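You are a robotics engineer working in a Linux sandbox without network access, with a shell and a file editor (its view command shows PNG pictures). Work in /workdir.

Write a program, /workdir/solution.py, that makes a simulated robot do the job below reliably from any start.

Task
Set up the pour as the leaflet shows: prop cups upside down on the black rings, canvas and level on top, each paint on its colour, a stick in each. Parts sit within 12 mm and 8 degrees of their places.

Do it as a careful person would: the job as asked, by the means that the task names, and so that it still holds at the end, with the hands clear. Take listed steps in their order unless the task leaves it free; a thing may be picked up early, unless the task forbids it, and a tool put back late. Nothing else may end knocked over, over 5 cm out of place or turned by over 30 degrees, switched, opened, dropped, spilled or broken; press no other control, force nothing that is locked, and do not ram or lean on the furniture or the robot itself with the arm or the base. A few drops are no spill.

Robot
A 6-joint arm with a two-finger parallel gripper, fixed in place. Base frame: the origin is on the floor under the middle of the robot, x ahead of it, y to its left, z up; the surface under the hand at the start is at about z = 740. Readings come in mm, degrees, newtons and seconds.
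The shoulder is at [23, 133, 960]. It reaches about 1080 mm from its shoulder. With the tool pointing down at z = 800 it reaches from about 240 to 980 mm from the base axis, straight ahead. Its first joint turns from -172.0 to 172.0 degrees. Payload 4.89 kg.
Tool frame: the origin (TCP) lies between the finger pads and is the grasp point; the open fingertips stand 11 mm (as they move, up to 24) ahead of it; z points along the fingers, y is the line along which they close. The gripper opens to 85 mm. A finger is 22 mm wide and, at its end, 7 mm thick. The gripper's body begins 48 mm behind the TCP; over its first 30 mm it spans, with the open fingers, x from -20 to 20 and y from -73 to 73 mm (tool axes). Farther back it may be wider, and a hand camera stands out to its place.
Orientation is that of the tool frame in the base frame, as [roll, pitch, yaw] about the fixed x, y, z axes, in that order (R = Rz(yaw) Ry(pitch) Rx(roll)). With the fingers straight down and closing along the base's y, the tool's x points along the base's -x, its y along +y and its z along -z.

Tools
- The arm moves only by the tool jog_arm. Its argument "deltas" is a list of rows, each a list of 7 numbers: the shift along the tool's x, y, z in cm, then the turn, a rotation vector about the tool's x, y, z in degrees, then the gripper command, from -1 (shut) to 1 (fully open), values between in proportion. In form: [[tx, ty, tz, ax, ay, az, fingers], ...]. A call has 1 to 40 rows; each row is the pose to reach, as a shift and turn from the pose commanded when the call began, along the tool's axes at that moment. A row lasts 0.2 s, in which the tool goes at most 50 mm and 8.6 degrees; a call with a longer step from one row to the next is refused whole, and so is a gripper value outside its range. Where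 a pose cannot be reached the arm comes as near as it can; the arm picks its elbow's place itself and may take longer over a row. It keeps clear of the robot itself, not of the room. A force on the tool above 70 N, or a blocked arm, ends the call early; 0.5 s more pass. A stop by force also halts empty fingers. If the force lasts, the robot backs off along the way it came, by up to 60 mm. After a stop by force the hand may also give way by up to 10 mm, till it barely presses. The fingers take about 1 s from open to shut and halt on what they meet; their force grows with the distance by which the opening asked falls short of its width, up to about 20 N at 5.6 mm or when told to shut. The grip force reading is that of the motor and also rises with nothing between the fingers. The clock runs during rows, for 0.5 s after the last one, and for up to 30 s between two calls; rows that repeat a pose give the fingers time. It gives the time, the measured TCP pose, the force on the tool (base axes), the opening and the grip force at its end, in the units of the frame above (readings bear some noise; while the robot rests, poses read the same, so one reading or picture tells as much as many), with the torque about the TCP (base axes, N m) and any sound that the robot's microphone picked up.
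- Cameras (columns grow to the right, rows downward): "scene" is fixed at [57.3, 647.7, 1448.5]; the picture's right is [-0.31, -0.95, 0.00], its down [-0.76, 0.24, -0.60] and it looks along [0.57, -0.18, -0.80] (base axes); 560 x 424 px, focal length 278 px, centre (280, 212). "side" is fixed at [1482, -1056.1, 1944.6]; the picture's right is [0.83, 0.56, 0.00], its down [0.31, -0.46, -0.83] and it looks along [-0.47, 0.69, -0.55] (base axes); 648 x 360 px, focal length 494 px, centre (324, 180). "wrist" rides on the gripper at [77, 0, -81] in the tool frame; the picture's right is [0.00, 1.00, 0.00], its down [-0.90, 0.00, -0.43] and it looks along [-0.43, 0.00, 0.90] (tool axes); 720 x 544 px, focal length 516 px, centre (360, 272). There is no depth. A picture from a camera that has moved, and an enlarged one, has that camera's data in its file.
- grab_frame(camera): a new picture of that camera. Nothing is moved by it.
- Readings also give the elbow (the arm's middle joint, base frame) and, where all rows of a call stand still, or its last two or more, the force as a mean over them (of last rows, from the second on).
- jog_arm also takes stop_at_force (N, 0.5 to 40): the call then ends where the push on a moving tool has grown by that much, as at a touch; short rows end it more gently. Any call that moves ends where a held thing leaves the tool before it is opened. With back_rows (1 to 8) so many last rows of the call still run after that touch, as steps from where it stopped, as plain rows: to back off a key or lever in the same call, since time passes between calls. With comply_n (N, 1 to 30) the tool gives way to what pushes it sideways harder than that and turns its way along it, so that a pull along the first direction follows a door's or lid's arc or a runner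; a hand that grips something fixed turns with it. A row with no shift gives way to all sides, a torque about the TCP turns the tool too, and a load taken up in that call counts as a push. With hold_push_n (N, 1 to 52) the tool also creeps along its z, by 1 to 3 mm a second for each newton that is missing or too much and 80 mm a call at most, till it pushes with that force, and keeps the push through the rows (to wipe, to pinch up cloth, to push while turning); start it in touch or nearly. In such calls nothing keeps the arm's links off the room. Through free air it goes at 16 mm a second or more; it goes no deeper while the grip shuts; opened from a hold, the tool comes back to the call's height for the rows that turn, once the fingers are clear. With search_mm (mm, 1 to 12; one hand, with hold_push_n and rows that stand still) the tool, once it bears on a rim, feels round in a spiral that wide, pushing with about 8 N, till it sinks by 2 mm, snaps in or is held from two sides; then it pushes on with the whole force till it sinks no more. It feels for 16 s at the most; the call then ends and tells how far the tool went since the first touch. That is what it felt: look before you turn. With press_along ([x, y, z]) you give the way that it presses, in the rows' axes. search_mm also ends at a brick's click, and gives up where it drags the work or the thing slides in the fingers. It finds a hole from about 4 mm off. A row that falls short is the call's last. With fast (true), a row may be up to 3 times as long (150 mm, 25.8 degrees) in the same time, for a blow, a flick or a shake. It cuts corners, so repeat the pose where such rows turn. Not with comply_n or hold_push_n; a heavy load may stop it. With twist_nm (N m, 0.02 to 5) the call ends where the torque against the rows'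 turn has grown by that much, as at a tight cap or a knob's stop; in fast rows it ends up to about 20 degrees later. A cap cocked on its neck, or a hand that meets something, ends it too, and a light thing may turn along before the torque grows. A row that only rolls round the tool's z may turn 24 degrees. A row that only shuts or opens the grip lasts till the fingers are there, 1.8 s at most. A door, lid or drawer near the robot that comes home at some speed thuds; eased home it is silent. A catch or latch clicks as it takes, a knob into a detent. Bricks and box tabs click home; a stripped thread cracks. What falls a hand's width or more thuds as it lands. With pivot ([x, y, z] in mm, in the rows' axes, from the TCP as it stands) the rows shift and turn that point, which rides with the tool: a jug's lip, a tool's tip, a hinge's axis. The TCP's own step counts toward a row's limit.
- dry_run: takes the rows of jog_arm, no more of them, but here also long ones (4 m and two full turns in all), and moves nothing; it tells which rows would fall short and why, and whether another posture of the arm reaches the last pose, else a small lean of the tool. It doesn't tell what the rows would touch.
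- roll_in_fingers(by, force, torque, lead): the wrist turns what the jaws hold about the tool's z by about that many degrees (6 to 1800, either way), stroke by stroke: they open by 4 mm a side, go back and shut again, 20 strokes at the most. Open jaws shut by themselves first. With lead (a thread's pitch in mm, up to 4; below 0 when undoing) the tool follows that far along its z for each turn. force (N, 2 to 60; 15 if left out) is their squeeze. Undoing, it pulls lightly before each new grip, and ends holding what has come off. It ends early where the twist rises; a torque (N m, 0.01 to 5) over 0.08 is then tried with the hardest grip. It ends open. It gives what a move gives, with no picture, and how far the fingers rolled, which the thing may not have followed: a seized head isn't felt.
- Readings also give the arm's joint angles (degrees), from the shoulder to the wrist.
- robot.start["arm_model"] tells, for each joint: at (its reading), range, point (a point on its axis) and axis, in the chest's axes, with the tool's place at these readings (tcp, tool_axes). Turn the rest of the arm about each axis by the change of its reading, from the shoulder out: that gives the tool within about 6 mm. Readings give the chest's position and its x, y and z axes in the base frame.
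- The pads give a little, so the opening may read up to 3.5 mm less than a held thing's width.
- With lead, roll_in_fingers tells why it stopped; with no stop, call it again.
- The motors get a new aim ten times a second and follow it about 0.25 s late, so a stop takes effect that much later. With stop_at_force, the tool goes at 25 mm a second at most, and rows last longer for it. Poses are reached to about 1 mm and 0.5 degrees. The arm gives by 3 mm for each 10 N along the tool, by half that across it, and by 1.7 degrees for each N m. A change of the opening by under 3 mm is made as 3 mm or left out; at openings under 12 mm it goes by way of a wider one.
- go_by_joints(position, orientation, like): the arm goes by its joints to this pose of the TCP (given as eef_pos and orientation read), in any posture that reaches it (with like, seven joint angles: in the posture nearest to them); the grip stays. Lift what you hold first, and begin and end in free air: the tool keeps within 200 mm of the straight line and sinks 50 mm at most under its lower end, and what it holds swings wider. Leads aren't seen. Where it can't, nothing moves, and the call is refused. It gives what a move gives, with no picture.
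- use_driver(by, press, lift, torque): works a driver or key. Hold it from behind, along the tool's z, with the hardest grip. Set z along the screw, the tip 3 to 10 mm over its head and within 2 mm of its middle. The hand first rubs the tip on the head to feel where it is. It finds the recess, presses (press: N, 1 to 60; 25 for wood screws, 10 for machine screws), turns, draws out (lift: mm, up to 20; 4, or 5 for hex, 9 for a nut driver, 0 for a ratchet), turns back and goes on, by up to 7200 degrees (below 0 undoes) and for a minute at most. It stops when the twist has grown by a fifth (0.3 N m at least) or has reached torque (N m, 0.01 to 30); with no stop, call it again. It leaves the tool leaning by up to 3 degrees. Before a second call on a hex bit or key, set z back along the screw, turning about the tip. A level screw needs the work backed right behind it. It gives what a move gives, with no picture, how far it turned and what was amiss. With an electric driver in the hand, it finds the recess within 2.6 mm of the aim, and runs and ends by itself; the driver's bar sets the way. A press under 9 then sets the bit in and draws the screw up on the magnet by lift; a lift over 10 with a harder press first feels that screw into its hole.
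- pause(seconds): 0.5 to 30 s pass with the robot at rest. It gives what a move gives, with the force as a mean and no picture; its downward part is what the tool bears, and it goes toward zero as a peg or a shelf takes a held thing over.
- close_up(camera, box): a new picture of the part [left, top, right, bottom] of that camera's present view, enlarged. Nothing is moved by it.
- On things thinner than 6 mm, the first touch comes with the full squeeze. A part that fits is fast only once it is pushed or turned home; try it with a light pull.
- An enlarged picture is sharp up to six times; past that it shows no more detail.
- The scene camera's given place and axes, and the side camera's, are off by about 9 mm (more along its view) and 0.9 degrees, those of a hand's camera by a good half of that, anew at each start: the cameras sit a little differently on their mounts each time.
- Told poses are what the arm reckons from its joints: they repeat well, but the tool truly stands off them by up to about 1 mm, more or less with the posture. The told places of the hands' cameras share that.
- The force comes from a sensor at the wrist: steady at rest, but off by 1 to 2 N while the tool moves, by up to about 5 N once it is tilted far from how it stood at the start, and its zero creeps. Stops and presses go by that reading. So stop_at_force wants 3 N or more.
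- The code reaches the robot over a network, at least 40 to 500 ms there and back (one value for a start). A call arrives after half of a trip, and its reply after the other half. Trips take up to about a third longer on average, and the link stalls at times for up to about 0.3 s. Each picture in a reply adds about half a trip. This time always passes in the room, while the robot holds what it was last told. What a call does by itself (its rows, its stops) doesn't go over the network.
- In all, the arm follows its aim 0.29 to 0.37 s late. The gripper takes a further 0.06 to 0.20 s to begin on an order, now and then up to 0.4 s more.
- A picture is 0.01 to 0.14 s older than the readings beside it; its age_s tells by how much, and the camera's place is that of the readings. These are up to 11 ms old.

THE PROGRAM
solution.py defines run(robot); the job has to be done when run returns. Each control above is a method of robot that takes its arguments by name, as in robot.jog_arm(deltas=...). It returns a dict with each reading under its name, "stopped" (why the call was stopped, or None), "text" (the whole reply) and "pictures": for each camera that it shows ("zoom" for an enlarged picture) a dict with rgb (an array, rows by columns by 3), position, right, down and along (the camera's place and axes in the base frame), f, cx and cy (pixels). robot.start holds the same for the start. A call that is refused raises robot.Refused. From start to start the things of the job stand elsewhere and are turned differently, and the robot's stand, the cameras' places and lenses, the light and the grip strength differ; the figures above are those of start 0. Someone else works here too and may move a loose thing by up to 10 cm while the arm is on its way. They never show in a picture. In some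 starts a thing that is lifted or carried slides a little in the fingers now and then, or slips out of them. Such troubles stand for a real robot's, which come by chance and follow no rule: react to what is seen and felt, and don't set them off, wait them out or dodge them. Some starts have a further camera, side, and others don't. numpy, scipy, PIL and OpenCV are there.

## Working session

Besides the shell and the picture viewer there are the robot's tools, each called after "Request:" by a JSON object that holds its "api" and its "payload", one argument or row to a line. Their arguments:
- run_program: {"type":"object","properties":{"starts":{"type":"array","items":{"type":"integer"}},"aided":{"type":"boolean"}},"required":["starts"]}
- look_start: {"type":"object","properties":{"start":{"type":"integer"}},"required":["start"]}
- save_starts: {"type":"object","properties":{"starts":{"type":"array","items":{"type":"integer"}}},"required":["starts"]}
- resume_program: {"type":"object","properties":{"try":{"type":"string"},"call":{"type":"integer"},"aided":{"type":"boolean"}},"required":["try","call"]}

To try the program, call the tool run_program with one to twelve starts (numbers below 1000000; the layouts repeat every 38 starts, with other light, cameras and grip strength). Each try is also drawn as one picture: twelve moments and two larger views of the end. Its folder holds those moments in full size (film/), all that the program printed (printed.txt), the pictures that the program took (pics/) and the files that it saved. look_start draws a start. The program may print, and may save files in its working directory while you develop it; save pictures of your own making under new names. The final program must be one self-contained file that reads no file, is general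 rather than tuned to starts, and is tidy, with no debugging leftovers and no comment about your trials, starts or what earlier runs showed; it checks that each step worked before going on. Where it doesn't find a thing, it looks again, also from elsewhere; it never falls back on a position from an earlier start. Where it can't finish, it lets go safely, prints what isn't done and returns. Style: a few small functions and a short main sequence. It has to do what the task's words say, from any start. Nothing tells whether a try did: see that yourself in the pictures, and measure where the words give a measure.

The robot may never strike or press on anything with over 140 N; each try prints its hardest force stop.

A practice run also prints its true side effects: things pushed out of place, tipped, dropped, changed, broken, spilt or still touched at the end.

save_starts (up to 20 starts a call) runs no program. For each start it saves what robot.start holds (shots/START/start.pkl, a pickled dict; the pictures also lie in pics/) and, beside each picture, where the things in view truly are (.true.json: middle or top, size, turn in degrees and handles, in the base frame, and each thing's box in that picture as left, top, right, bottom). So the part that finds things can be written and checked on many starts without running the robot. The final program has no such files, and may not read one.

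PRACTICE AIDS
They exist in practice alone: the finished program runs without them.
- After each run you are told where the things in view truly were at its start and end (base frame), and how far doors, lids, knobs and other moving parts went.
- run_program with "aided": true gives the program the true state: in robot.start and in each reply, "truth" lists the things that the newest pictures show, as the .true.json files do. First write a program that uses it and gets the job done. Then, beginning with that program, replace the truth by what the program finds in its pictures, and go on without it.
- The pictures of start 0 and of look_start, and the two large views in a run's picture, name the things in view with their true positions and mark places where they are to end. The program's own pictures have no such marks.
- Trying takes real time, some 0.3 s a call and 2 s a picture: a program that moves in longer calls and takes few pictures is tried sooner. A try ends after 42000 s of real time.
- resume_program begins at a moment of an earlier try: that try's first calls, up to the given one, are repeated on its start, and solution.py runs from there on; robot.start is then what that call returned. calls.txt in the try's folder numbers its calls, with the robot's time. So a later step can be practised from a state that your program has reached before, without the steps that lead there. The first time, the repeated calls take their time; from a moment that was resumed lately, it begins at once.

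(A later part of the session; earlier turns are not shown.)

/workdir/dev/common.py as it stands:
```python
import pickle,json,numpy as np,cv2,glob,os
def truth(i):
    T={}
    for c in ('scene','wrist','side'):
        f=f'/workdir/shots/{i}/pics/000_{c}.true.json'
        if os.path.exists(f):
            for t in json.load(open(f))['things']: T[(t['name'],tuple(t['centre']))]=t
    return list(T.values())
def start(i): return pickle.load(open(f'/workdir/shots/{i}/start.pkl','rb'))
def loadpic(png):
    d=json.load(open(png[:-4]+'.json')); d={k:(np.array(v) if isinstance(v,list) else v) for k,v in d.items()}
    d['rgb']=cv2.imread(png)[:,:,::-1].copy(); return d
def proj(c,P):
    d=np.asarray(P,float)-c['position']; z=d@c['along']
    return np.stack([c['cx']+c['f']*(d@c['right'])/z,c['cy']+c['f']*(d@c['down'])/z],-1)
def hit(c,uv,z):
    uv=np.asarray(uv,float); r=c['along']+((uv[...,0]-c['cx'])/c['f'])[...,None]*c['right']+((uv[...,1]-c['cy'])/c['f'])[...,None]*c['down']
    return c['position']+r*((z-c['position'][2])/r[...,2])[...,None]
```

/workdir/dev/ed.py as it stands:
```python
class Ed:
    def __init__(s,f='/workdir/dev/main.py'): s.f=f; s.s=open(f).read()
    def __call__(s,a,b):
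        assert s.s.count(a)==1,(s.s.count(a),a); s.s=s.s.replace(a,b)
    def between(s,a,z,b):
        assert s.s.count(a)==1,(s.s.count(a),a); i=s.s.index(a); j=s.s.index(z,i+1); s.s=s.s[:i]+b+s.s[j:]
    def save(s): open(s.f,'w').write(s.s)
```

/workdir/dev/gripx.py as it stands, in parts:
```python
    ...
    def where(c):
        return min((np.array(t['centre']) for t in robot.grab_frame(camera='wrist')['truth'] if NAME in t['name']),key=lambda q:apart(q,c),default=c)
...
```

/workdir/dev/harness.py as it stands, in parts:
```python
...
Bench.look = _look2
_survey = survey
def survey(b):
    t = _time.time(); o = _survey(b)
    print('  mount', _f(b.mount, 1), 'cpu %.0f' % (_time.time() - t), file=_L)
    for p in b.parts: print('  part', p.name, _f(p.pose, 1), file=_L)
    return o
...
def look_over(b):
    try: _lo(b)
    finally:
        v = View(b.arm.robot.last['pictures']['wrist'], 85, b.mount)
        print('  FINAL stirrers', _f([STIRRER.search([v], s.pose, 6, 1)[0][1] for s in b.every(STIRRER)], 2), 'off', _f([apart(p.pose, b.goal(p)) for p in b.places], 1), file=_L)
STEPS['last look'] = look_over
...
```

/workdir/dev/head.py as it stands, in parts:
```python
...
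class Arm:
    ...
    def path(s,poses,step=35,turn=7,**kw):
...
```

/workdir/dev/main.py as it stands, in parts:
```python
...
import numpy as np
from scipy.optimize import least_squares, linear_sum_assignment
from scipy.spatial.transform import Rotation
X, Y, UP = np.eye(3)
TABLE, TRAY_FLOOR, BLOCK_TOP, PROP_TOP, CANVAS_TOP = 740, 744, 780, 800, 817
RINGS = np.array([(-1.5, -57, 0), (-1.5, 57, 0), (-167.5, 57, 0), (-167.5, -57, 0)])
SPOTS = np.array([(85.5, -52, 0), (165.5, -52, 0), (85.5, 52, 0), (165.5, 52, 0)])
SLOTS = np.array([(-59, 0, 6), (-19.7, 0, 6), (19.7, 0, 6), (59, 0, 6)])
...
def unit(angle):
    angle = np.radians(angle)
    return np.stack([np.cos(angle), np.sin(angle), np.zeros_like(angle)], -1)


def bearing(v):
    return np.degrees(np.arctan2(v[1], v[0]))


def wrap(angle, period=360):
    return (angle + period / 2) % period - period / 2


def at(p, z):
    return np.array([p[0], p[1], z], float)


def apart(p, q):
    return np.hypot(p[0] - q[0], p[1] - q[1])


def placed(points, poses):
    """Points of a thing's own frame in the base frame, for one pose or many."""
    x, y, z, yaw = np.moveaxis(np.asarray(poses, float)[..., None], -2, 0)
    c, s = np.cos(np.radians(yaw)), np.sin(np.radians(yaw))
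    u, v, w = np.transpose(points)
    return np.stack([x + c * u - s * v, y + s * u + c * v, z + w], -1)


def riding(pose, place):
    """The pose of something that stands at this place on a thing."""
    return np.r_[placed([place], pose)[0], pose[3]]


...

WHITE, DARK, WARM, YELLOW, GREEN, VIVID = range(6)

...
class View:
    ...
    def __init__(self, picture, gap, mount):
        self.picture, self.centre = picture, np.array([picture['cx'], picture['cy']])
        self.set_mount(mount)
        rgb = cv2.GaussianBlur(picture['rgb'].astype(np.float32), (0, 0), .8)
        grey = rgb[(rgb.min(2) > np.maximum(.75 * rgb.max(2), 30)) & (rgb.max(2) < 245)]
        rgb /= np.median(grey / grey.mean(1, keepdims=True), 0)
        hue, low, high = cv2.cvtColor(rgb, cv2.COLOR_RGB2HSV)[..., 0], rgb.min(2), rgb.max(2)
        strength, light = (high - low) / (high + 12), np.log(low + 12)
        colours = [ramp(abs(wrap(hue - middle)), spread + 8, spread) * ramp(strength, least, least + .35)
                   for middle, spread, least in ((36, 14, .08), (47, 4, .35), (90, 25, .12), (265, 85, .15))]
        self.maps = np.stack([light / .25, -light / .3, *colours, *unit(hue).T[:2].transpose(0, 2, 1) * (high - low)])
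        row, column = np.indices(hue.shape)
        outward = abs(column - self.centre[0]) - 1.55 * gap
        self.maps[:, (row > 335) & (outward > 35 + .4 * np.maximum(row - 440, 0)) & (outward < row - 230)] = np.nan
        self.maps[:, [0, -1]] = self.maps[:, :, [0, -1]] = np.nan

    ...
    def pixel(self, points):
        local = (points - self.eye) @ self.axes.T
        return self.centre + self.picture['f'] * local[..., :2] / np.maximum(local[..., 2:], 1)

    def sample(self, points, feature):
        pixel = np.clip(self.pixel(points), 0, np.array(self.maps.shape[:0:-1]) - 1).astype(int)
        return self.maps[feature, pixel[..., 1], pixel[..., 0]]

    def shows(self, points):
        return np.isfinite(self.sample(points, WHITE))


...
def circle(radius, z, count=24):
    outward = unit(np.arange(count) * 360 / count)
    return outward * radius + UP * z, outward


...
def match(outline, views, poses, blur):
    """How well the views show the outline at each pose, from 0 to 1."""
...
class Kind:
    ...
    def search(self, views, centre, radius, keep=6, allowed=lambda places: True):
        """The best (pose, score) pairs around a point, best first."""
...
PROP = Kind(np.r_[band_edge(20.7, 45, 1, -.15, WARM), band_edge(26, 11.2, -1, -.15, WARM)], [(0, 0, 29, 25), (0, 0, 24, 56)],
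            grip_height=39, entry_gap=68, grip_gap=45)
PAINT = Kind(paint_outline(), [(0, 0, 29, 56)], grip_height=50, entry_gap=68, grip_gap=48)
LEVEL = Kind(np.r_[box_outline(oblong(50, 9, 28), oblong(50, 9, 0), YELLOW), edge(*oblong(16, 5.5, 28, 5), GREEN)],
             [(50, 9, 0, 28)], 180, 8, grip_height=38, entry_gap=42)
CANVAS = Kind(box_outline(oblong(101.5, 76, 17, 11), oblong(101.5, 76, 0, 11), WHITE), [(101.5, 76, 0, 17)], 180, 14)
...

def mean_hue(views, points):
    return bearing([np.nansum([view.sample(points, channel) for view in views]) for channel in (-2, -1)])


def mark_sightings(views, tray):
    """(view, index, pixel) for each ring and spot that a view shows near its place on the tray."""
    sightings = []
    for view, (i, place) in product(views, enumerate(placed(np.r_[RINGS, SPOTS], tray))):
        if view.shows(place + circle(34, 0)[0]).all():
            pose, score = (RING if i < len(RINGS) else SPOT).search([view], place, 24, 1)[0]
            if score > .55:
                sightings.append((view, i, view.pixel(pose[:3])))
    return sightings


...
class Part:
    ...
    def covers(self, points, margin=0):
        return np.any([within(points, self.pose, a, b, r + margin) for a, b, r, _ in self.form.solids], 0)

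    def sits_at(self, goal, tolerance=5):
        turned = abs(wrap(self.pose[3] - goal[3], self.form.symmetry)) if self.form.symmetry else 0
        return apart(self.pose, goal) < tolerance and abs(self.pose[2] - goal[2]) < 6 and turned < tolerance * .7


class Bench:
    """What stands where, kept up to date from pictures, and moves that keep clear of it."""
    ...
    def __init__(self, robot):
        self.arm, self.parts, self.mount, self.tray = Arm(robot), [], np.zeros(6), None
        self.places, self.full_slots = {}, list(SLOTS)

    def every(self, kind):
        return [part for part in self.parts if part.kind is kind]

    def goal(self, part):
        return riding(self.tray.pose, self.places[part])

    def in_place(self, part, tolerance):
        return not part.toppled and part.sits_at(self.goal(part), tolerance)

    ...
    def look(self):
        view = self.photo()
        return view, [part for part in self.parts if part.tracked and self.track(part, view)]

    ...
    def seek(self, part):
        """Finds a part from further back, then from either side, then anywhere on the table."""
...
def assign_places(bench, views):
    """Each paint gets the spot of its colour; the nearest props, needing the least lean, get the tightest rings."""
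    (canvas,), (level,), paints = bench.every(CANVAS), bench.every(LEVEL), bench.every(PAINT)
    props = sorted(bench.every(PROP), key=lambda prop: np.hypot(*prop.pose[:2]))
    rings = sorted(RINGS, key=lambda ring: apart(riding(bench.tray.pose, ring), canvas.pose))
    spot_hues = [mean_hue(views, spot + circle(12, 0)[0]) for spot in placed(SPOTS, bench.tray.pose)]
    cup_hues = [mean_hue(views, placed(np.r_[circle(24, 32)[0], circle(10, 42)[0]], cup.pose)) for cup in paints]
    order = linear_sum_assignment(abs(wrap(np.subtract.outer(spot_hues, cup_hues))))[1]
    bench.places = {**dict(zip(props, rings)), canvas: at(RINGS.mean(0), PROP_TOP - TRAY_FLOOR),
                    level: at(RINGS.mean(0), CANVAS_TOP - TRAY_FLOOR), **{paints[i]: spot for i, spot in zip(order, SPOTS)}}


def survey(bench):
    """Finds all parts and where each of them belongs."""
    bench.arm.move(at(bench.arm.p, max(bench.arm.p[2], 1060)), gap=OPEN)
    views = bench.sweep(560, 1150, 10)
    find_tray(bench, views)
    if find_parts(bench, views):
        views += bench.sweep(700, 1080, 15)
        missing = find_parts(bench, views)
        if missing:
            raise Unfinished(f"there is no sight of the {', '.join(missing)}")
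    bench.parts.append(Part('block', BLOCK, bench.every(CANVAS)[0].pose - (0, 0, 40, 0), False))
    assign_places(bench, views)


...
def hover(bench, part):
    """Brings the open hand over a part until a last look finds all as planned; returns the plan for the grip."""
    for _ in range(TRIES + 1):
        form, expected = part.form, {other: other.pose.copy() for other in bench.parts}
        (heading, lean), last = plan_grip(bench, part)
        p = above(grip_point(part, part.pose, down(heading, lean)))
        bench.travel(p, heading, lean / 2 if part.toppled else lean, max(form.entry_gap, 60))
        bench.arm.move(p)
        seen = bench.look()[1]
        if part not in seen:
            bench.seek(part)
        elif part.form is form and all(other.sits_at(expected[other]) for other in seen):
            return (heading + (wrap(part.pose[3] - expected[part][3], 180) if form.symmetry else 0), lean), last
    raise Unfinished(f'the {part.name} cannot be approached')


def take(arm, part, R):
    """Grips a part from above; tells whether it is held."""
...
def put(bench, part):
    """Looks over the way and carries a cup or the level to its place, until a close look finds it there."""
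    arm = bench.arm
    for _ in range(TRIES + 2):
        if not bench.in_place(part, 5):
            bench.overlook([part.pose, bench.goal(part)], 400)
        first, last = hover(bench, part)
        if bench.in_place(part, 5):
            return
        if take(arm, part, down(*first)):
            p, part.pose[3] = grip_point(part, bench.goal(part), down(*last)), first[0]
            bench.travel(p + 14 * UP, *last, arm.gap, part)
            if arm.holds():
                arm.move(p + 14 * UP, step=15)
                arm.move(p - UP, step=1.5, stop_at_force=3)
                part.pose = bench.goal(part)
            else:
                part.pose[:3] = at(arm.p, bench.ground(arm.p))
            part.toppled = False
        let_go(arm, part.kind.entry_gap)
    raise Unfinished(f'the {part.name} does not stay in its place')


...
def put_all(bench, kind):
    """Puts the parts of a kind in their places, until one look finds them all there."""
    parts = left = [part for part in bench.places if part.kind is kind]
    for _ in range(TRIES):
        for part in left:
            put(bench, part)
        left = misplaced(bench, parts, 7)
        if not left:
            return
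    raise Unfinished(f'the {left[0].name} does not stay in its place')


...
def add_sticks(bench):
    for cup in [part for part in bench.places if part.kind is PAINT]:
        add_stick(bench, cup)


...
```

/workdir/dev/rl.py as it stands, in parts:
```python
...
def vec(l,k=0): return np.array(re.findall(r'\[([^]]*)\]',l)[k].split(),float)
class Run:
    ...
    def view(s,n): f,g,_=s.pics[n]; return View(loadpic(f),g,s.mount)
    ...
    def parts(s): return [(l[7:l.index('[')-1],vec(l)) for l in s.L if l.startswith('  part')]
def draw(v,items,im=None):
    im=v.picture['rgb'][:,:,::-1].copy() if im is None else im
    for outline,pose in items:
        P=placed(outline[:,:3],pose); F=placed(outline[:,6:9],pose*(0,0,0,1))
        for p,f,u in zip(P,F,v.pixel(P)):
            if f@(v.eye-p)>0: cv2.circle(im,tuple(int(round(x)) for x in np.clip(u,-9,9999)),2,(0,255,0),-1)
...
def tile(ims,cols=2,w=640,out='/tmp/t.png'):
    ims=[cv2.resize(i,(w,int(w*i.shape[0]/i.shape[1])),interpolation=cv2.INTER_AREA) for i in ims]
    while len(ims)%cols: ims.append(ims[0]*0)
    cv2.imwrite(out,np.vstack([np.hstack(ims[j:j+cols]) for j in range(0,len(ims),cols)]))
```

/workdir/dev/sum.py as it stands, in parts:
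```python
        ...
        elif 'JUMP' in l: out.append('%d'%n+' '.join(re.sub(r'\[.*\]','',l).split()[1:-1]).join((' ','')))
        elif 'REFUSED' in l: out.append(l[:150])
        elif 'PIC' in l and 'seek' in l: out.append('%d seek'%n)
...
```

```bash
cd /workdir && grep '  part' runs/041_start164/log.txt;  awk '/^[0-9]+ /{n=$1} n>=150&&n<=262' runs/041_start164/log.txt | grep -v 'pau0\|let_go/\|truth [mepos]\|truth canvas\|take/move\|hover/move' | cut -c1-150 | head -150
```

```text
  part tray [506.9 417.5 744.0 317.6]
  part canvas [275.7 571.2 780.0 132.9]
  part prop cup [517.0 699.6 740.0 0.0]
  part prop cup [389.9 732.7 740.0 0.0]
  part prop cup [461.9 791.9 740.0 0.0]
  part prop cup [299.4 778.3 740.0 0.0]
  part paint cup [723.7 134.3 740.0 0.0]
  part paint cup [757.7 238.9 740.0 0.0]
  part paint cup [821.9 172.2 740.0 0.0]
  part paint cup [938.9 317.9 740.0 0.0]
  part level [776.7 453.2 740.0 10.9]
  part stick holder [850.5 273.3 740.0 128.7]
  part leaflet [809.8 730.6 740.0 316.7]
  part block [275.7 571.2 740.0 132.9]
150 t379 jog11 put/move [445 474 855] [180 -0 138] F [0.3 0.8 0.5] g17.8/32.4 STOP:stopped in row 11: the force on the tool changed by as much as was 
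155 t387 jog5 put/hover/travel [445 474 895] [180 -0 138] F [0.4 0.5 -0.8] g59.8/0.1  
157 PIC put/hover/look
      truth blue banded cup [759.0 240.0 768.0] 160.0 [55.0, 54.0, 56.0]
      truth teal banded cup [823.0 173.0 768.0] -17.0 [55.0, 54.0, 56.0]
      truth leaflet [807.0 727.0 873.0] -43.0 [420.0, 193.0, 265.0]
    saw level [444.2 474.3 817.0 317.7] d0.3 s0.53 
158 t395 jog26 misplaced/overlook/inspect/travel [398 425 1072] [-180 -0 -132] F [0.5 0.5 -0.6] g84.7/0.1  
159 PIC misplaced/overlook/inspect/look
      truth blue banded cup [759.0 240.0 768.0] 160.0 [55.0, 54.0, 56.0]
      truth teal banded cup [823.0 173.0 768.0] -17.0 [55.0, 54.0, 56.0]
    saw level [444.4 474.4 817.0 318.1] d0.2 s0.61 
160 t401 jog22 put/overlook/inspect/travel [565 157 1050] [180 -0 -132] F [0.0 0.8 -0.4] g84.7/0.1  
161 PIC put/overlook/inspect/look
      truth blue banded cup [759.0 240.0 768.0] 160.0 [55.0, 54.0, 56.0]
      truth teal banded cup [823.0 173.0 768.0] -17.0 [55.0, 54.0, 56.0]
    saw paint cup [723.7 134.3 740.0 0.0] d0.0 s0.64 
    saw paint cup [758.0 239.2 740.0 0.0] d0.4 s0.63 
    saw paint cup [939.6 317.9 740.0 0.0] d0.7 s0.47 
162 t405 jog14 put/hover/travel [724 135 830] [180 0 -170] F [0.0 0.5 -0.1] g67.9/0.0  
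164 PIC put/hover/look
      truth blue banded cup [759.0 240.0 768.0] 160.0 [55.0, 54.0, 56.0]
      truth teal banded cup [823.0 173.0 768.0] -17.0 [55.0, 54.0, 56.0]
    saw paint cup [724.9 134.2 740.0 0.0] d1.2 s0.56 
167 t418 jog25 put/take/grip [724 134 790] [-180 0 -170] F [0.5 0.0 -0.8] g47.2/0.1  
168 t420 jog1 put/take/grip [725 134 790] [-180 0 -170] F [0.5 0.4 0.1] g44.8/20.5  
174 t431 jog19 put/travel [535 321 817] [180 -0 -140] F [0.6 0.2 -0.7] g48.3/2.8  
175 t432 jog2 put/move [534 322 808] [180 -0 -140] F [0.3 0.7 0.0] g48.3/3.3  
176 t435 jog11 put/move [536 322 794] [180 -0 -140] F [0.3 0.7 -0.1] g48.3/3.7 STOP:stopped in row 11: the force on the tool changed by as much as was
181 t443 jog5 put/hover/travel [535 322 834] [180 -0 -140] F [0.5 0.4 -0.7] g67.9/0.1  
183 PIC put/hover/look
      truth blue banded cup [759.0 240.0 768.0] 160.0 [55.0, 54.0, 56.0]
      truth teal banded cup [823.0 173.0 768.0] -17.0 [55.0, 54.0, 56.0]
    saw paint cup [536.1 322.4 744.0 317.6] d1.4 s0.49 
184 t449 jog16 put/overlook/inspect/travel [643 149 1051] [-180 0 -132] F [0.4 0.1 -1.0] g84.7/0.0  
185 PIC put/overlook/inspect/look
      truth blue banded cup [759.0 240.0 768.0] 160.0 [55.0, 54.0, 56.0]
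      truth teal banded cup [823.0 173.0 768.0] -17.0 [55.0, 54.0, 56.0]
    saw paint cup [534.8 322.4 744.0 317.6] d1.2 s0.55 
    saw paint cup [758.7 238.8 740.0 0.0] d0.8 s0.64 
    saw paint cup [822.6 172.5 740.0 0.0] d0.8 s0.61 
    saw paint cup [940.4 318.7 740.0 0.0] d1.1 s0.56 
    saw stick holder [851.2 273.7 740.0 128.8] d0.7 s0.51 
186 t454 jog15 put/hover/travel [822 173 829] [-180 0 -162] F [0.4 0.3 -0.2] g67.9/0.1  
188 PIC put/hover/look
      truth blue banded cup [759.0 240.0 768.0] 160.0 [55.0, 54.0, 56.0]
      truth teal banded cup [823.0 173.0 768.0] -17.0 [55.0, 54.0, 56.0]
    saw paint cup [759.5 239.4 740.0 0.0] d1.1 s0.58 
    saw paint cup [823.4 172.5 740.0 0.0] d0.8 s0.57 
191 t466 jog25 put/take/grip [824 172 791] [180 0 -163] F [-0.2 0.6 2.7] g49.3/3.7  
192 t467 jog1 put/take/grip [824 172 791] [180 0 -163] F [-0.1 0.3 3.0] g49.3/3.8  
195 t474 jog18 put/travel [594 267 817] [-180 -0 -177] F [0.7 0.2 -0.7] g49.3/3.7  
196 t475 jog2 put/move [595 267 808] [-180 -0 -177] F [0.2 0.5 -0.2] g49.3/3.5  
197 t478 jog11 put/move [594 268 795] [-180 -0 -177] F [0.5 0.6 -0.1] g49.3/3.9 STOP:stopped in row 11: the force on the tool changed by as much as wa
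202 t486 jog5 put/hover/travel [594 268 834] [-180 -0 -177] F [0.3 0.1 -0.8] g68.2/0.0  
204 PIC put/hover/look
      truth blue banded cup [759.0 240.0 768.0] 160.0 [55.0, 54.0, 56.0]
      truth teal banded cup [593.0 268.0 772.0] -31.0 [55.0, 54.0, 56.0]
    saw paint cup [535.9 322.2 744.0 317.6] d1.1 s0.49 
    saw paint cup [592.9 267.0 744.0 317.6] d1.3 s0.46 
205 t492 jog15 put/overlook/inspect/travel [708 287 1052] [-180 0 -133] F [0.2 0.5 -0.8] g85.0/0.2  
206 PIC put/overlook/inspect/look
      truth blue banded cup [759.0 240.0 768.0] 160.0 [55.0, 54.0, 56.0]
      truth teal banded cup [593.0 268.0 772.0] -31.0 [55.0, 54.0, 56.0]
    saw paint cup [759.2 239.2 740.0 0.0] d0.4 s0.60 
    saw stick holder [850.8 273.3 740.0 128.8] d0.6 s0.56 
207 t498 jog18 put/hover/travel [940 318 830] [-180 8 175] F [0.5 0.8 -0.2] g68.2/0.0  
209 PIC put/hover/look
      truth blue banded cup [759.0 240.0 768.0] 160.0 [55.0, 54.0, 56.0]
      truth teal banded cup [593.0 268.0 772.0] -31.0 [55.0, 54.0, 56.0]
      truth leaflet [807.0 727.0 873.0] -43.0 [420.0, 193.0, 265.0]
    saw paint cup [941.1 317.7 740.0 0.0] d1.2 s0.50 
212 t510 jog25 put/take/grip [941 317 791] [-180 8 175] F [1.1 0.8 3.1] g48.6/4.7  
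213 t511 jog1 put/take/grip [941 317 791] [-180 8 175] F [1.4 0.8 2.8] g48.6/4.5  
216 t516 jog26 put/travel [887 379 804] [-180 8 179] F [1.1 0.1 0.5] g48.6/7.5 STOP:stopped in row 7: the held thing left the tool; the commanded pose
217 t517 jog19 put/travel [851 415 804] [180 8 -175] F [0.9 0.5 -0.7] g47.9/0.1 STOP:stopped in row 3: the held thing left the tool; the commanded pos
222 t527 jog16 put/overlook/inspect/travel [665 336 1051] [180 0 -132] F [0.4 0.9 -0.8] g84.7/0.0  
223 PIC put/overlook/inspect/look
      truth blue banded cup [759.0 240.0 768.0] 160.0 [55.0, 54.0, 56.0]
      truth teal banded cup [593.0 268.0 772.0] -31.0 [55.0, 54.0, 56.0]
    saw paint cup [758.1 239.0 740.0 0.0] d1.1 s0.58 
    saw paint cup [896.0 383.5 740.0 355.1] d54.5 s0.47 JUMP
    saw stick holder [850.5 273.0 740.0 128.6] d0.3 s0.58 
224 t532 jog18 put/hover/travel [894 382 830] [-180 8 -162] F [0.4 0.4 -0.2] g67.9/0.2  
226 PIC put/hover/look
      truth blue banded cup [759.0 240.0 768.0] 160.0 [55.0, 54.0, 56.0]
      truth teal banded cup [593.0 268.0 772.0] -31.0 [55.0, 54.0, 56.0]
      truth leaflet [807.0 727.0 873.0] -43.0 [420.0, 193.0, 265.0]
    saw paint cup [898.2 383.6 740.0 355.1] d2.2 s0.56 
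229 t545 jog25 put/take/grip [896 384 791] [-180 8 -162] F [0.6 0.4 2.4] g48.6/4.1  
230 t546 jog1 put/take/grip [896 384 791] [-180 8 -162] F [0.8 0.6 2.6] g48.6/4.1  
233 t554 jog21 put/travel [605 397 815] [-180 8 -102] F [0.4 0.4 0.1] g48.6/3.4  
234 t555 jog2 put/move [605 396 808] [-180 8 -102] F [0.4 0.5 0.5] g48.6/3.1  
235 t558 jog12 put/move [604 397 795] [-180 8 -102] F [0.1 0.2 0.2] g48.6/3.6 STOP:stopped in row 12: the force on the tool changed by as much as was 
240 t568 jog13 put/hover/travel [606 399 834] [180 0 -140] F [0.5 0.6 -0.2] g68.2/0.1  
242 PIC put/hover/look
      truth blue banded cup [759.0 240.0 768.0] 160.0 [55.0, 54.0, 56.0]
      truth teal banded cup [593.0 268.0 772.0] -31.0 [55.0, 54.0, 56.0]
      truth leaflet [807.0 727.0 873.0] -43.0 [420.0, 193.0, 265.0]
    saw paint cup [603.9 398.9 744.0 317.6] d1.4 s0.47 
243 t573 jog15 put/overlook/inspect/travel [646 222 1052] [-180 0 -133] F [0.5 1.0 -0.6] g85.0/0.0  
244 PIC put/overlook/inspect/look
      truth blue banded cup [759.0 240.0 768.0] 160.0 [55.0, 54.0, 56.0]
      truth teal banded cup [593.0 268.0 772.0] -31.0 [55.0, 54.0, 56.0]
    saw paint cup [535.2 322.5 744.0 317.6] d0.8 s0.55 
    saw paint cup [758.3 239.0 740.0 0.0] d0.3 s0.64 
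    saw paint cup [592.2 267.5 744.0 317.6] d0.9 s0.53 
    saw paint cup [603.8 398.4 744.0 317.6] d0.5 s0.56 
    saw stick holder [850.3 273.6 740.0 128.5] d0.6 s0.51 
245 t578 jog11 put/hover/travel [758 240 829] [-180 -0 -162] F [0.5 0.5 -0.1] g68.2/0.1  
247 PIC put/hover/look
      truth blue banded cup [759.0 240.0 768.0] 160.0 [55.0, 54.0, 56.0]
      truth teal banded cup [593.0 268.0 772.0] -31.0 [55.0, 54.0, 56.0]
    saw paint cup [759.5 239.1 740.0 0.0] d1.2 s0.61 
250 t591 jog25 put/take/grip [760 240 790] [180 0 -162] F [0.6 0.5 0.5] g49.3/7.6 STOP:stopped in row 25: the held thing left the tool; the commanded 
251 t592 jog1 put/take/grip [760 240 790] [180 0 -162] F [0.5 0.1 0.5] g48.3/3.3  
254 t598 jog12 put/travel [664 344 816] [180 -0 -177] F [0.7 0.1 -0.5] g48.3/2.9  
255 t599 jog2 put/move [665 344 808] [180 -0 -177] F [0.3 0.4 -0.2] g48.3/3.5  
256 t602 jog12 put/move [664 344 794] [180 -0 -177] F [0.5 0.5 -0.1] g48.3/3.3 STOP:stopped in row 12: the force on the tool changed by as much as was
261 t610 jog5 put/hover/travel [664 345 834] [180 -0 -177] F [0.4 0.7 -0.6] g67.9/0.1  
```

View /workdir/runs/041_start164/film.png

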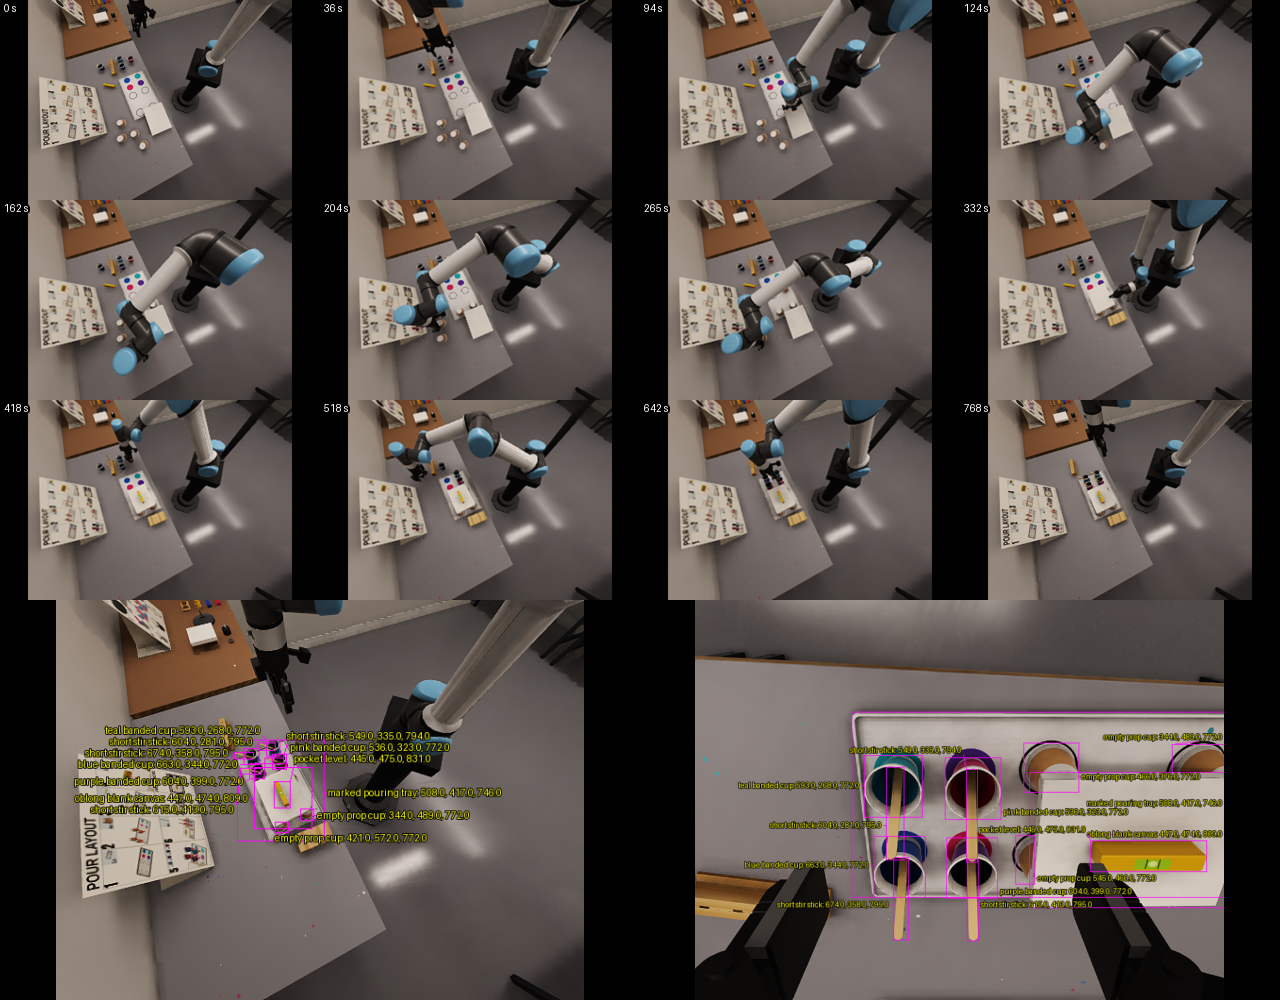

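```bash
cd /workdir && cat > dev/hue.py <<'EOF'
import sys; sys.path.insert(0,'/workdir/dev')
from rl import *
for d in sorted(sum((glob.glob('/workdir/runs/%s*'%a) for a in sys.argv[1:]),[])):
    try: R=Run(d.split('/')[-1])
    except Exception as e: print(d,e); continue
    P=R.parts(); tray=P[0][1]; views=[R.view(n) for n,(f,g,l) in R.pics.items() if 'sweep' in l and 'seek' not in l or 'find_tray' in l]
    sp=[mean_hue(views,s+circle(12,0)[0])%360 for s in placed(SPOTS,tray)]
    cups=[p for n,p in P if n=='paint cup']
    cu=[mean_hue(views,placed(np.r_[circle(24,32)[0],circle(10,42)[0]],c))%360 for c in cups]
    cost=abs(wrap(np.subtract.outer(sp,cu))); o=linear_sum_assignment(cost)[1]
    print(d.split('/')[-1],len(views),'spots',np.round(sp),'cups-spots',np.round(wrap(np.array(cu)[o]-sp)))
EOF
python dev/hue.py 041 038 033 030
```

```text
030_start131 8 spots [262. 186. 340. 220.] cups-spots [-1. 11. 12.  4.]
030_start132 8 spots [262. 185. 340. 220.] cups-spots [ 7. 12. 13.  5.]
030_start133 8 spots [263. 186. 340. 221.] cups-spots [-1.  9. 13.  4.]
030_start134 8 spots [263. 186. 340. 220.] cups-spots [29. 11. 17.  3.]
030_start135 8 spots [263. 186. 340. 221.] cups-spots [ 1. 10. 11.  4.]
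030_start136 8 spots [262. 186. 340. 220.] cups-spots [-0. 10. 12.  4.]
030_start137 8 spots [262. 185. 340. 220.] cups-spots [-2. 11. 12.  4.]
030_start138 8 spots [263. 185. 339. 220.] cups-spots [ 4. 12. 14.  5.]
030_start139 8 spots [262. 185. 340. 220.] cups-spots [ 3. 13. 14.  5.]
030_start140 8 spots [263. 186. 340. 220.] cups-spots [-2. 11. 13.  4.]
030_start141 8 spots [263. 185. 339. 220.] cups-spots [-1. 12. 13.  6.]
030_start142 8 spots [263. 185. 338. 219.] cups-spots [-3. 10. 13.  5.]
033_start143 8 spots [263. 186. 339. 220.] cups-spots [26. 12. 13.  5.]
033_start144 8 spots [262. 185. 340. 220.] cups-spots [ 1. 12. 12.  5.]
033_start145 8 spots [263. 184. 337. 218.] cups-spots [-3. 10. 14.  7.]
033_start146 8 spots [263. 185. 338. 219.] cups-spots [-3. 11. 13.  5.]
033_start147 8 spots [263. 185. 340. 220.] cups-spots [-2. 11. 12.  4.]
033_start148 8 spots [265. 184. 336. 217.] cups-spots [-3. 14. 15.  6.]
033_start149 8 spots [263. 186. 340. 220.] cups-spots [ 9. 12. 14.  4.]
033_start150 8 spots [265. 185. 337. 218.] cups-spots [-4.  8. 14.  5.]
033_start151 8 spots [262. 186. 340. 220.] cups-spots [ 2. 11. 15.  4.]
033_start152 8 spots [263. 185. 337. 218.] cups-spots [70. 13. 23.  7.]
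033_start153 8 spots [263. 185. 339. 220.] cups-spots [ 3. 11. 12.  4.]
033_start154 8 spots [264. 185. 337. 218.] cups-spots [-2.  7. 14.  4.]
038_start155 8 spots [263. 186. 340. 220.] cups-spots [-1. 11. 12.  4.]
038_start156 8 spots [264. 187. 339. 220.] cups-spots [-4.  4. 13.  4.]
038_start157 8 spots [262. 186. 339. 220.] cups-spots [-2. 12. 13.  4.]
038_start158 8 spots [263. 186. 339. 220.] cups-spots [-1.  9. 13.  4.]
038_start159 8 spots [265. 183. 335. 216.] cups-spots [-5. -3. 17. 10.]
038_start160 8 spots [264. 185. 338. 219.] cups-spots [-3. 11. 13.  5.]
038_start161 8 spots [262. 185. 338. 218.] cups-spots [18. 13. 14.  7.]
038_start162 8 spots [263. 186. 340. 221.] cups-spots [ 1. 10. 12.  3.]
038_start163 8 spots [263. 185. 339. 219.] cups-spots [-3. 11. 13.  5.]
038_start164 8 spots [263. 186. 340. 221.] cups-spots [88. 10. 22.  3.]
038_start165 8 spots [263. 186. 340. 220.] cups-spots [-1.  5. 14.  4.]
038_start166 8 spots [262. 187. 341. 221.] cups-spots [ 0.  6. 11.  2.]
041_start156 8 spots [264. 187. 339. 220.] cups-spots [-4.  6. 13.  5.]
041_start157 8 spots [262. 186. 339. 220.] cups-spots [-2. 12. 14.  4.]
041_start161 8 spots [262. 185. 338. 218.] cups-spots [12. 13. 14.  6.]
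041_start164 8 spots [264. 186. 340. 221.] cups-spots [99. 10. 12.  3.]
```

```bash
cd /workdir && cat > /tmp/v.py <<'EOF'
import sys; sys.path.insert(0,'/workdir/dev')
from rl import *
R=Run('041_start164'); c=np.array([938.9,317.9,740,0]); ims=[]
for n,(f,g,l) in R.pics.items():
    if 'sweep' in l or 'find_tray' in l:
        v=R.view(n); P=placed(np.r_[circle(24,32)[0],circle(10,42)[0]],c)
        if v.shows(P).any():
            u=v.pixel(P); m=u.mean(0).astype(int); im=cv2.copyMakeBorder(v.picture['rgb'][:,:,::-1],60,60,60,60,0)[m[1]:m[1]+120,m[0]:m[0]+120]; im=cv2.resize(im,None,fx=4,fy=4,interpolation=cv2.INTER_CUBIC)
            for q in u: cv2.circle(im,tuple(((q-m+60)*4).astype(int).tolist()),2,(0,255,0),-1)
            ims.append(im)
tile(ims,4,350)
EOF
python /tmp/v.py
```

```text
(no output)
```

View /tmp/t.png

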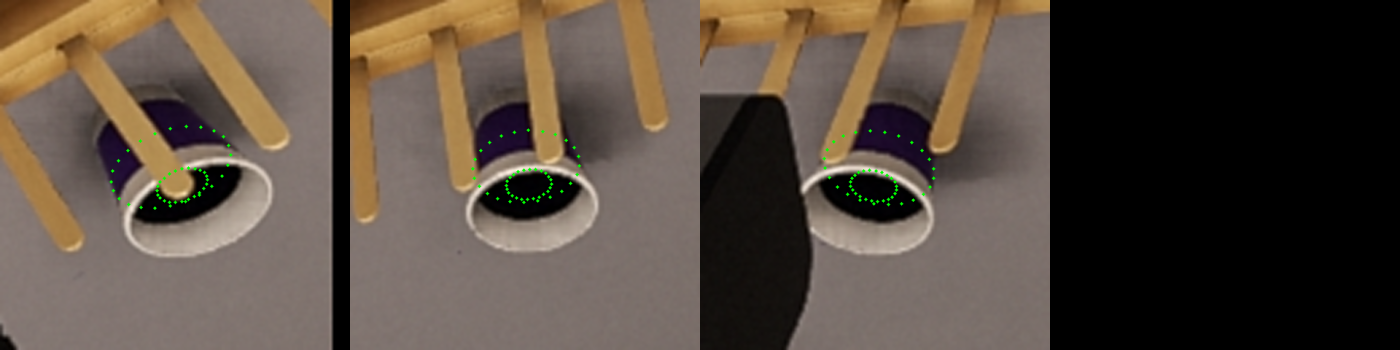

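```bash
cd /workdir && cat > dev/hue2.py <<'EOF'
import sys,pickle; sys.path.insert(0,'/workdir/dev')
from rl import *
def vecs(views,P,N=None):
    out=[]
    for v in views:
        s=np.stack([v.sample(P,-2),v.sample(P,-1)],1)
        if N is not None: s=s[np.einsum('ij,ij->i',N,v.eye-P)>0]
        out.append(s[np.isfinite(s[:,0])])
    return np.vstack(out)
band=[circle(20.7+(z-11.2)*.157,z) for z in (20,28,36)]; BP=np.vstack([b[0] for b in band]); BN=np.vstack([b[1]-.157*UP for b in band])
old=np.r_[circle(24,32)[0],circle(10,42)[0]]
rows=[]
for d in sorted(sum((glob.glob('/workdir/runs/%s*'%a) for a in sys.argv[2:]),[])):
    name=d.split('/')[-1]
    try: R=Run(name)
    except Exception: continue
    P=R.parts(); tray=P[0][1]; views=[R.view(n) for n,(f,g,l) in R.pics.items() if 'sweep' in l and 'seek' not in l or 'find_tray' in l]
    sp=np.array([mean_hue(views,s+circle(12,0)[0])%360 for s in placed(SPOTS,tray)])
    for n,p in P:
        if n=='paint cup': rows.append((name,0,'survey',sp,vecs(views,placed(old,p)),vecs(views,placed(BP,p),placed(BN,p*(0,0,0,1)))))
    n=0; last=None
    for l in R.L:
        m=re.match(r'(\d+) ',l)
        if m:
            n=int(m.group(1)); kind=l
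            if ' t' in l[:8] and '[' in l: tcp=vec(l)
        if 'saw paint cup [' in l and 'put/hover/look' in kind and n in R.pics:
            p=vec(l)
            if apart(p,tcp)<12:
                v=[R.view(n)]; rows.append((name,n,'on tray' if p[2]>742 else 'close',sp,vecs(v,placed(old,p)),vecs(v,placed(BP,p),placed(BN,p*(0,0,0,1)))))
pickle.dump(rows,open(sys.argv[1],'wb'))
EOF
(OMP_NUM_THREADS=1 timeout 560 python dev/hue2.py /tmp/h1.pkl 041 038 033 & OMP_NUM_THREADS=1 timeout 560 python dev/hue2.py /tmp/h2.pkl 030 025 024; wait); cat > /tmp/an.py <<'EOF'
import pickle,numpy as np
R=pickle.load(open('/tmp/h1.pkl','rb'))+pickle.load(open('/tmp/h2.pkl','rb'))
w=lambda a:(a+180)%360-180
def est(S,window):
    h=np.degrees(np.arctan2(S[:,1],S[:,0])); S=S[abs(w(h-265))<window]; t=S.sum(0); return np.degrees(np.arctan2(t[1],t[0]))%360,np.hypot(*t)
for kind in ('survey','close','on tray'):
  for j,nm in ((4,'old pts'),(5,'band')):
    D=[[] for _ in range(4)]; mar=[]; wt=[]
    for r in R:
        if r[2]!=kind: continue
        ref=abs(w(r[3]-est(r[5],100)[0])).argmin(); h,t=est(r[j],100); e=abs(w(r[3]-h)); D[ref].append(w(h-r[3][ref])); mar.append(np.delete(e,ref).min()-e[ref]); wt.append(t)
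    print(kind,nm,len(mar),' '.join('%s n%d %.0f..%.0f'%(c,len(d),min(d),max(d)) for c,d in zip(('purple','teal','pink','blue'),D)),'margin',np.round(np.percentile(mar,[0,1,5]),0),'weight',np.round(np.percentile(wt,[0,1,50])))
EOF
python /tmp/an.py
```

```text
survey old pts 256 purple n64 -9..7 teal n64 6..14 pink n64 10..16 blue n64 2..10 margin [ 5.  7. 10.] weight [ 298.  485. 3774.]
survey band 256 purple n64 -7..9 teal n64 -1..8 pink n64 4..22 blue n64 3..8 margin [19. 21. 24.] weight [   0.    0. 4034.]
close old pts 250 purple n64 -7..2 teal n64 7..16 pink n62 10..16 blue n60 3..10 margin [1. 6. 8.] weight [126. 152. 738.]
close band 250 purple n64 -8..3 teal n64 1..6 pink n62 4..11 blue n60 3..9 margin [20. 23. 25.] weight [244. 330. 853.]
on tray old pts 248 purple n63 -8..29 teal n62 9..15 pink n61 7..14 blue n62 3..11 margin [2. 6. 8.] weight [258. 279. 898.]
on tray band 248 purple n63 -8..37 teal n62 1..7 pink n61 -2..9 blue n62 3..9 margin [ 3. 21. 23.] weight [ 655.  670. 1061.]
```

```bash
cd /workdir && cat > /tmp/e.py <<'EOF'
import sys; sys.path.insert(0,'/workdir/dev')
from ed import Ed
rep=Ed()
rep("from scipy.optimize import least_squares, linear_sum_assignment","from scipy.optimize import least_squares")
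rep("WHITE, DARK, WARM, YELLOW, GREEN, VIVID = range(6)","WHITE, DARK, WARM, YELLOW, GREEN, VIVID, HUE = range(7)")
rep("*colours, *unit(hue).T[:2].transpose(0, 2, 1) * (high - low)])","*colours, np.where(colours[-1] > .3, hue, np.nan)])")
rep.between("def mean_hue(views, points):","def mark_sightings",'''def band_hues(views, pose):
    """The vivid hues on the near side of a cup's band, in the views that look in under its rim."""
    hues = np.ravel([view.sample(pose[:3] + 24 * unit(bearing(view.eye - pose[:3]) + np.arange(-40, 41, 10)) + z * UP, HUE)
                     for view, z in product(views, (26, 31, 36)) if apart(view.eye, pose) > .35 * (view.eye[2] - pose[2])])
    return hues[np.isfinite(hues)]


''')
rep("self.places, self.full_slots = {}, list(SLOTS)","self.places, self.spot_hues, self.full_slots = {}, None, list(SLOTS)")
rep('''        return riding(self.tray.pose, self.places[part])
''','''        """Where a part belongs: the parts of a kind take that kind's places in their order."""
        return riding(self.tray.pose, self.places[part.kind][self.every(part.kind).index(part)])

    def match_colour(self, cup, views):
        """Gives a paint the spot that is nearest in hue to its band, in exchange for the spot it had."""
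        hues = band_hues(views, cup.pose)
        if len(hues) > 8:
            i, j = map(self.parts.index, (cup, self.every(PAINT)[abs(self.spot_hues - np.median(hues)).argmin()]))
            self.parts[i], self.parts[j] = self.parts[j], self.parts[i]

    def place_is_taken(self, part):
        return any(other.covers(self.goal(part), 27) for other in self.every(part.kind) if other is not part)
''')
rep.between('''    (canvas,), (level,), paints = ''','''def survey(bench):''','''    tray, canvas = bench.tray.pose, bench.every(CANVAS)[0].pose
    bench.places = {PROP: sorted(RINGS, key=lambda ring: apart(riding(tray, ring), canvas)), PAINT: SPOTS,
                    CANVAS: [at(RINGS.mean(0), PROP_TOP - TRAY_FLOOR)], LEVEL: [at(RINGS.mean(0), CANVAS_TOP - TRAY_FLOOR)]}
    bench.parts.sort(key=lambda part: np.hypot(*part.pose[:2]))
    bench.spot_hues = np.array([np.nanmedian([view.sample(spot + circle(12, 0)[0], HUE) for view in views])
                                for spot in placed(SPOTS, tray)])
    for cup in bench.every(PAINT):
        bench.match_colour(cup, views)


''')
rep('''        form, expected = part.form, {other: other.pose.copy() for other in bench.parts}
''','''        form, goal, expected = part.form, bench.goal(part), {other: other.pose.copy() for other in bench.parts}
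''')
rep('''        seen = bench.look()[1]
        if part not in seen:
            bench.seek(part)
        elif part.form is form and all(other.sits_at(expected[other]) for other in seen):
''','''        view, seen = bench.look()
        if part not in seen:
            bench.seek(part)
            continue
        if part.form is PAINT:
            bench.match_colour(part, [view])
        if part.form is form and apart(goal, bench.goal(part)) < 5 and all(other.sits_at(expected[other]) for other in seen):
''')
rep('''        if bench.in_place(part, 5):
            return
        if take(''','''        if bench.in_place(part, 5) or bench.place_is_taken(part):
            return
        if take(''')
rep('''    parts = left = [part for part in bench.places if part.kind is kind]
''','''    parts = left = bench.every(kind)
''')
rep('''    for cup in [part for part in bench.places if part.kind is PAINT]:''','''    for cup in bench.every(PAINT):''')
rep.save()
h=Ed('/workdir/dev/harness.py')
h("for p in b.places]","for k in (PROP, CANVAS, LEVEL, PAINT) for p in b.every(k)]")
h('''_survey = survey''','''_mc = Bench.match_colour
def _mc2(b, cup, views):
    h, i = band_hues(views, cup.pose), b.every(PAINT).index(cup); _mc(b, cup, views); j = b.every(PAINT).index(cup)
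    print('    hue', len(h), '%.0f' % (np.median(h) - b.spot_hues[j] if len(h) else 999), i, j, 'SWAP' if i != j and len(views) == 1 else '', file=_L)
Bench.match_colour = _mc2
_survey = survey''')
h("    for p in b.parts: print('  part'","    for p in sorted(b.parts, key=lambda p: p is not b.tray): print('  part'")
h.save()
s=Ed('/workdir/dev/sum.py'); s("        elif 'REFUSED' in l","        elif 'SWAP' in l: out.append('%d'%n+l)\n        elif 'REFUSED' in l"); s("(put/move|stand_stick|carry_canvas/move|put/set_down\\S*) ',l) and \"row's line\" in l)","(put/move|\\S*stand_stick|carry_canvas/move) ',l) and 'force on the tool changed' in l)"); s.save()
EOF
python /tmp/e.py; grep -n "parts\[0\]\|\.places" dev/*.py | grep -v main_v | cut -c1-140
cat > dev/slips.py <<'EOF'
import sys,glob,re
for run in sys.argv[1:]:
    out=[]; n=0
    for d in sorted(glob.glob('/workdir/runs/%s*'%run)):
        L=open(d+'/log.txt').read().split('\n'); n+=1; lost=[]
        strong=max([float(x) for l in L for x in re.findall(r' g[\d.]+/([\d.]+)',l)])
        for a,b in zip(L,L[1:]):
            m=re.search(r'^(\d+) .* put/(travel|move) .* g([\d.]+)/([\d.]+)',a)
            if m and 'let_go' in b and m.group(2)=='travel': lost.append('%s%s'%('prop' if float(m.group(3))<46.5 else 'paint',m.group(1)))
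        if lost: out.append('%s(%.0fN):%s'%(d.split('start')[1],strong,','.join(lost)))
    print(run,n,'starts',out)
EOF
python dev/slips.py 024 025 030 033 038 041
```

```text
dev/fake.py:54:        b.tray=b.parts[0]
dev/main.py:451:        self.places, self.spot_hues, self.full_slots = {}, None, list(SLOTS)
dev/main.py:458:        return riding(self.tray.pose, self.places[part.kind][self.every(part.kind).index(part)])
dev/main.py:694:    bench.places = {PROP: sorted(RINGS, key=lambda ring: apart(riding(tray, ring), canvas)), PAINT: SPOTS,
024 12 starts ['113(2N):prop36']
025 12 starts ['123(29N):paint172']
030 12 starts ['133(29N):paint197', '134(30N):paint200']
033 12 starts ['143(30N):paint198', '152(38N):prop38,prop74,prop93']
038 12 starts ['156(42N):prop76', '160(45N):prop56', '161(44N):prop40', '164(34N):paint167,paint212']
041 4 starts ['164(34N):paint217']
```

```bash
cd /workdir && cat > dev/hue3.py <<'EOF'
import sys; sys.path.insert(0,'/workdir/dev')
from rl import *
from collections import defaultdict
M=defaultdict(list); few=defaultdict(int)
def judge(kind,name,n,views,p,sp,true=None):
    h=band_hues(views,p)
    if len(h)<=8: few[kind]+=1; return
    e=abs(sp-np.median(h)); j=e.argmin(); mar=np.sort(e)[1]-e[j]; M[kind].append(mar)
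    if mar<14 or true is not None and true!=j: print(kind,name,n,p,'hue %.0f'%np.median(h),sp,len(h),true)
    return j
for d in sorted(sum((glob.glob('/workdir/runs/%s*'%a) for a in sys.argv[1:]),[])):
    name=d.split('/')[-1]
    try: R=Run(name)
    except Exception: continue
    P=R.parts(); tray=P[0][1]; views=[R.view(n) for n,(f,g,l) in R.pics.items() if 'sweep' in l and 'seek' not in l or 'find_tray' in l]
    S=placed(SPOTS,tray); sp=np.array([np.nanmedian([v.sample(s+circle(12,0)[0],HUE) for v in views]) for s in S])
    js=[judge('survey',name,0,views,p,sp) for n,p in P if n=='paint cup']; js=[j for j in js if j is not None]
    if len(set(js))<len(js): print('CLASH',name,js)
    for l in R.L:
        m=re.match(r'(\d+) ',l)
        if m:
            n=int(m.group(1)); kind=l
            if ' t' in l[:8] and '[' in l: tcp=vec(l)
        if 'saw paint cup [' in l and 'put/hover/look' in kind and n in R.pics and apart(vec(l),tcp)<14:
            p=vec(l); k=[i for i,s in enumerate(S) if apart(s,p)<10]
            judge('on spot' if k else 'close',name,n,[R.view(n)],p,sp,k[0] if k else None)
for k in M: print(k,len(M[k]),'unread',few[k],'margin',np.percentile(M[k],[0,1,5,50]))
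EOF
(OMP_NUM_THREADS=1 timeout 560 python dev/hue3.py 041 038 033 > /tmp/a.txt 2>&1 & OMP_NUM_THREADS=1 timeout 560 python dev/hue3.py 030 025 024 > /tmp/b.txt 2>&1; wait); cat /tmp/a.txt /tmp/b.txt
```

```text
on spot 041_start164 183 [536.1 322.4 744.  317.6] hue 341 [263.5 186.2 339.8 220.5] 27 0
on spot 041_start164 242 [603.9 398.9 744.  317.6] hue 287 [263.5 186.2 339.8 220.5] 27 2
survey 111 unread 1 margin [20.5 21.3 23.6 35. ]
close 109 unread 0 margin [20.1 22.5 24.8 38.3]
on spot 105 unread 0 margin [20.9 21.3 22.6 34.4]
survey 141 unread 3 margin [20.  22.2 25.3 34.8]
close 143 unread 0 margin [20.5 23.2 25.3 34.8]
on spot 141 unread 0 margin [17.7 19.8 23.3 34.4]
```

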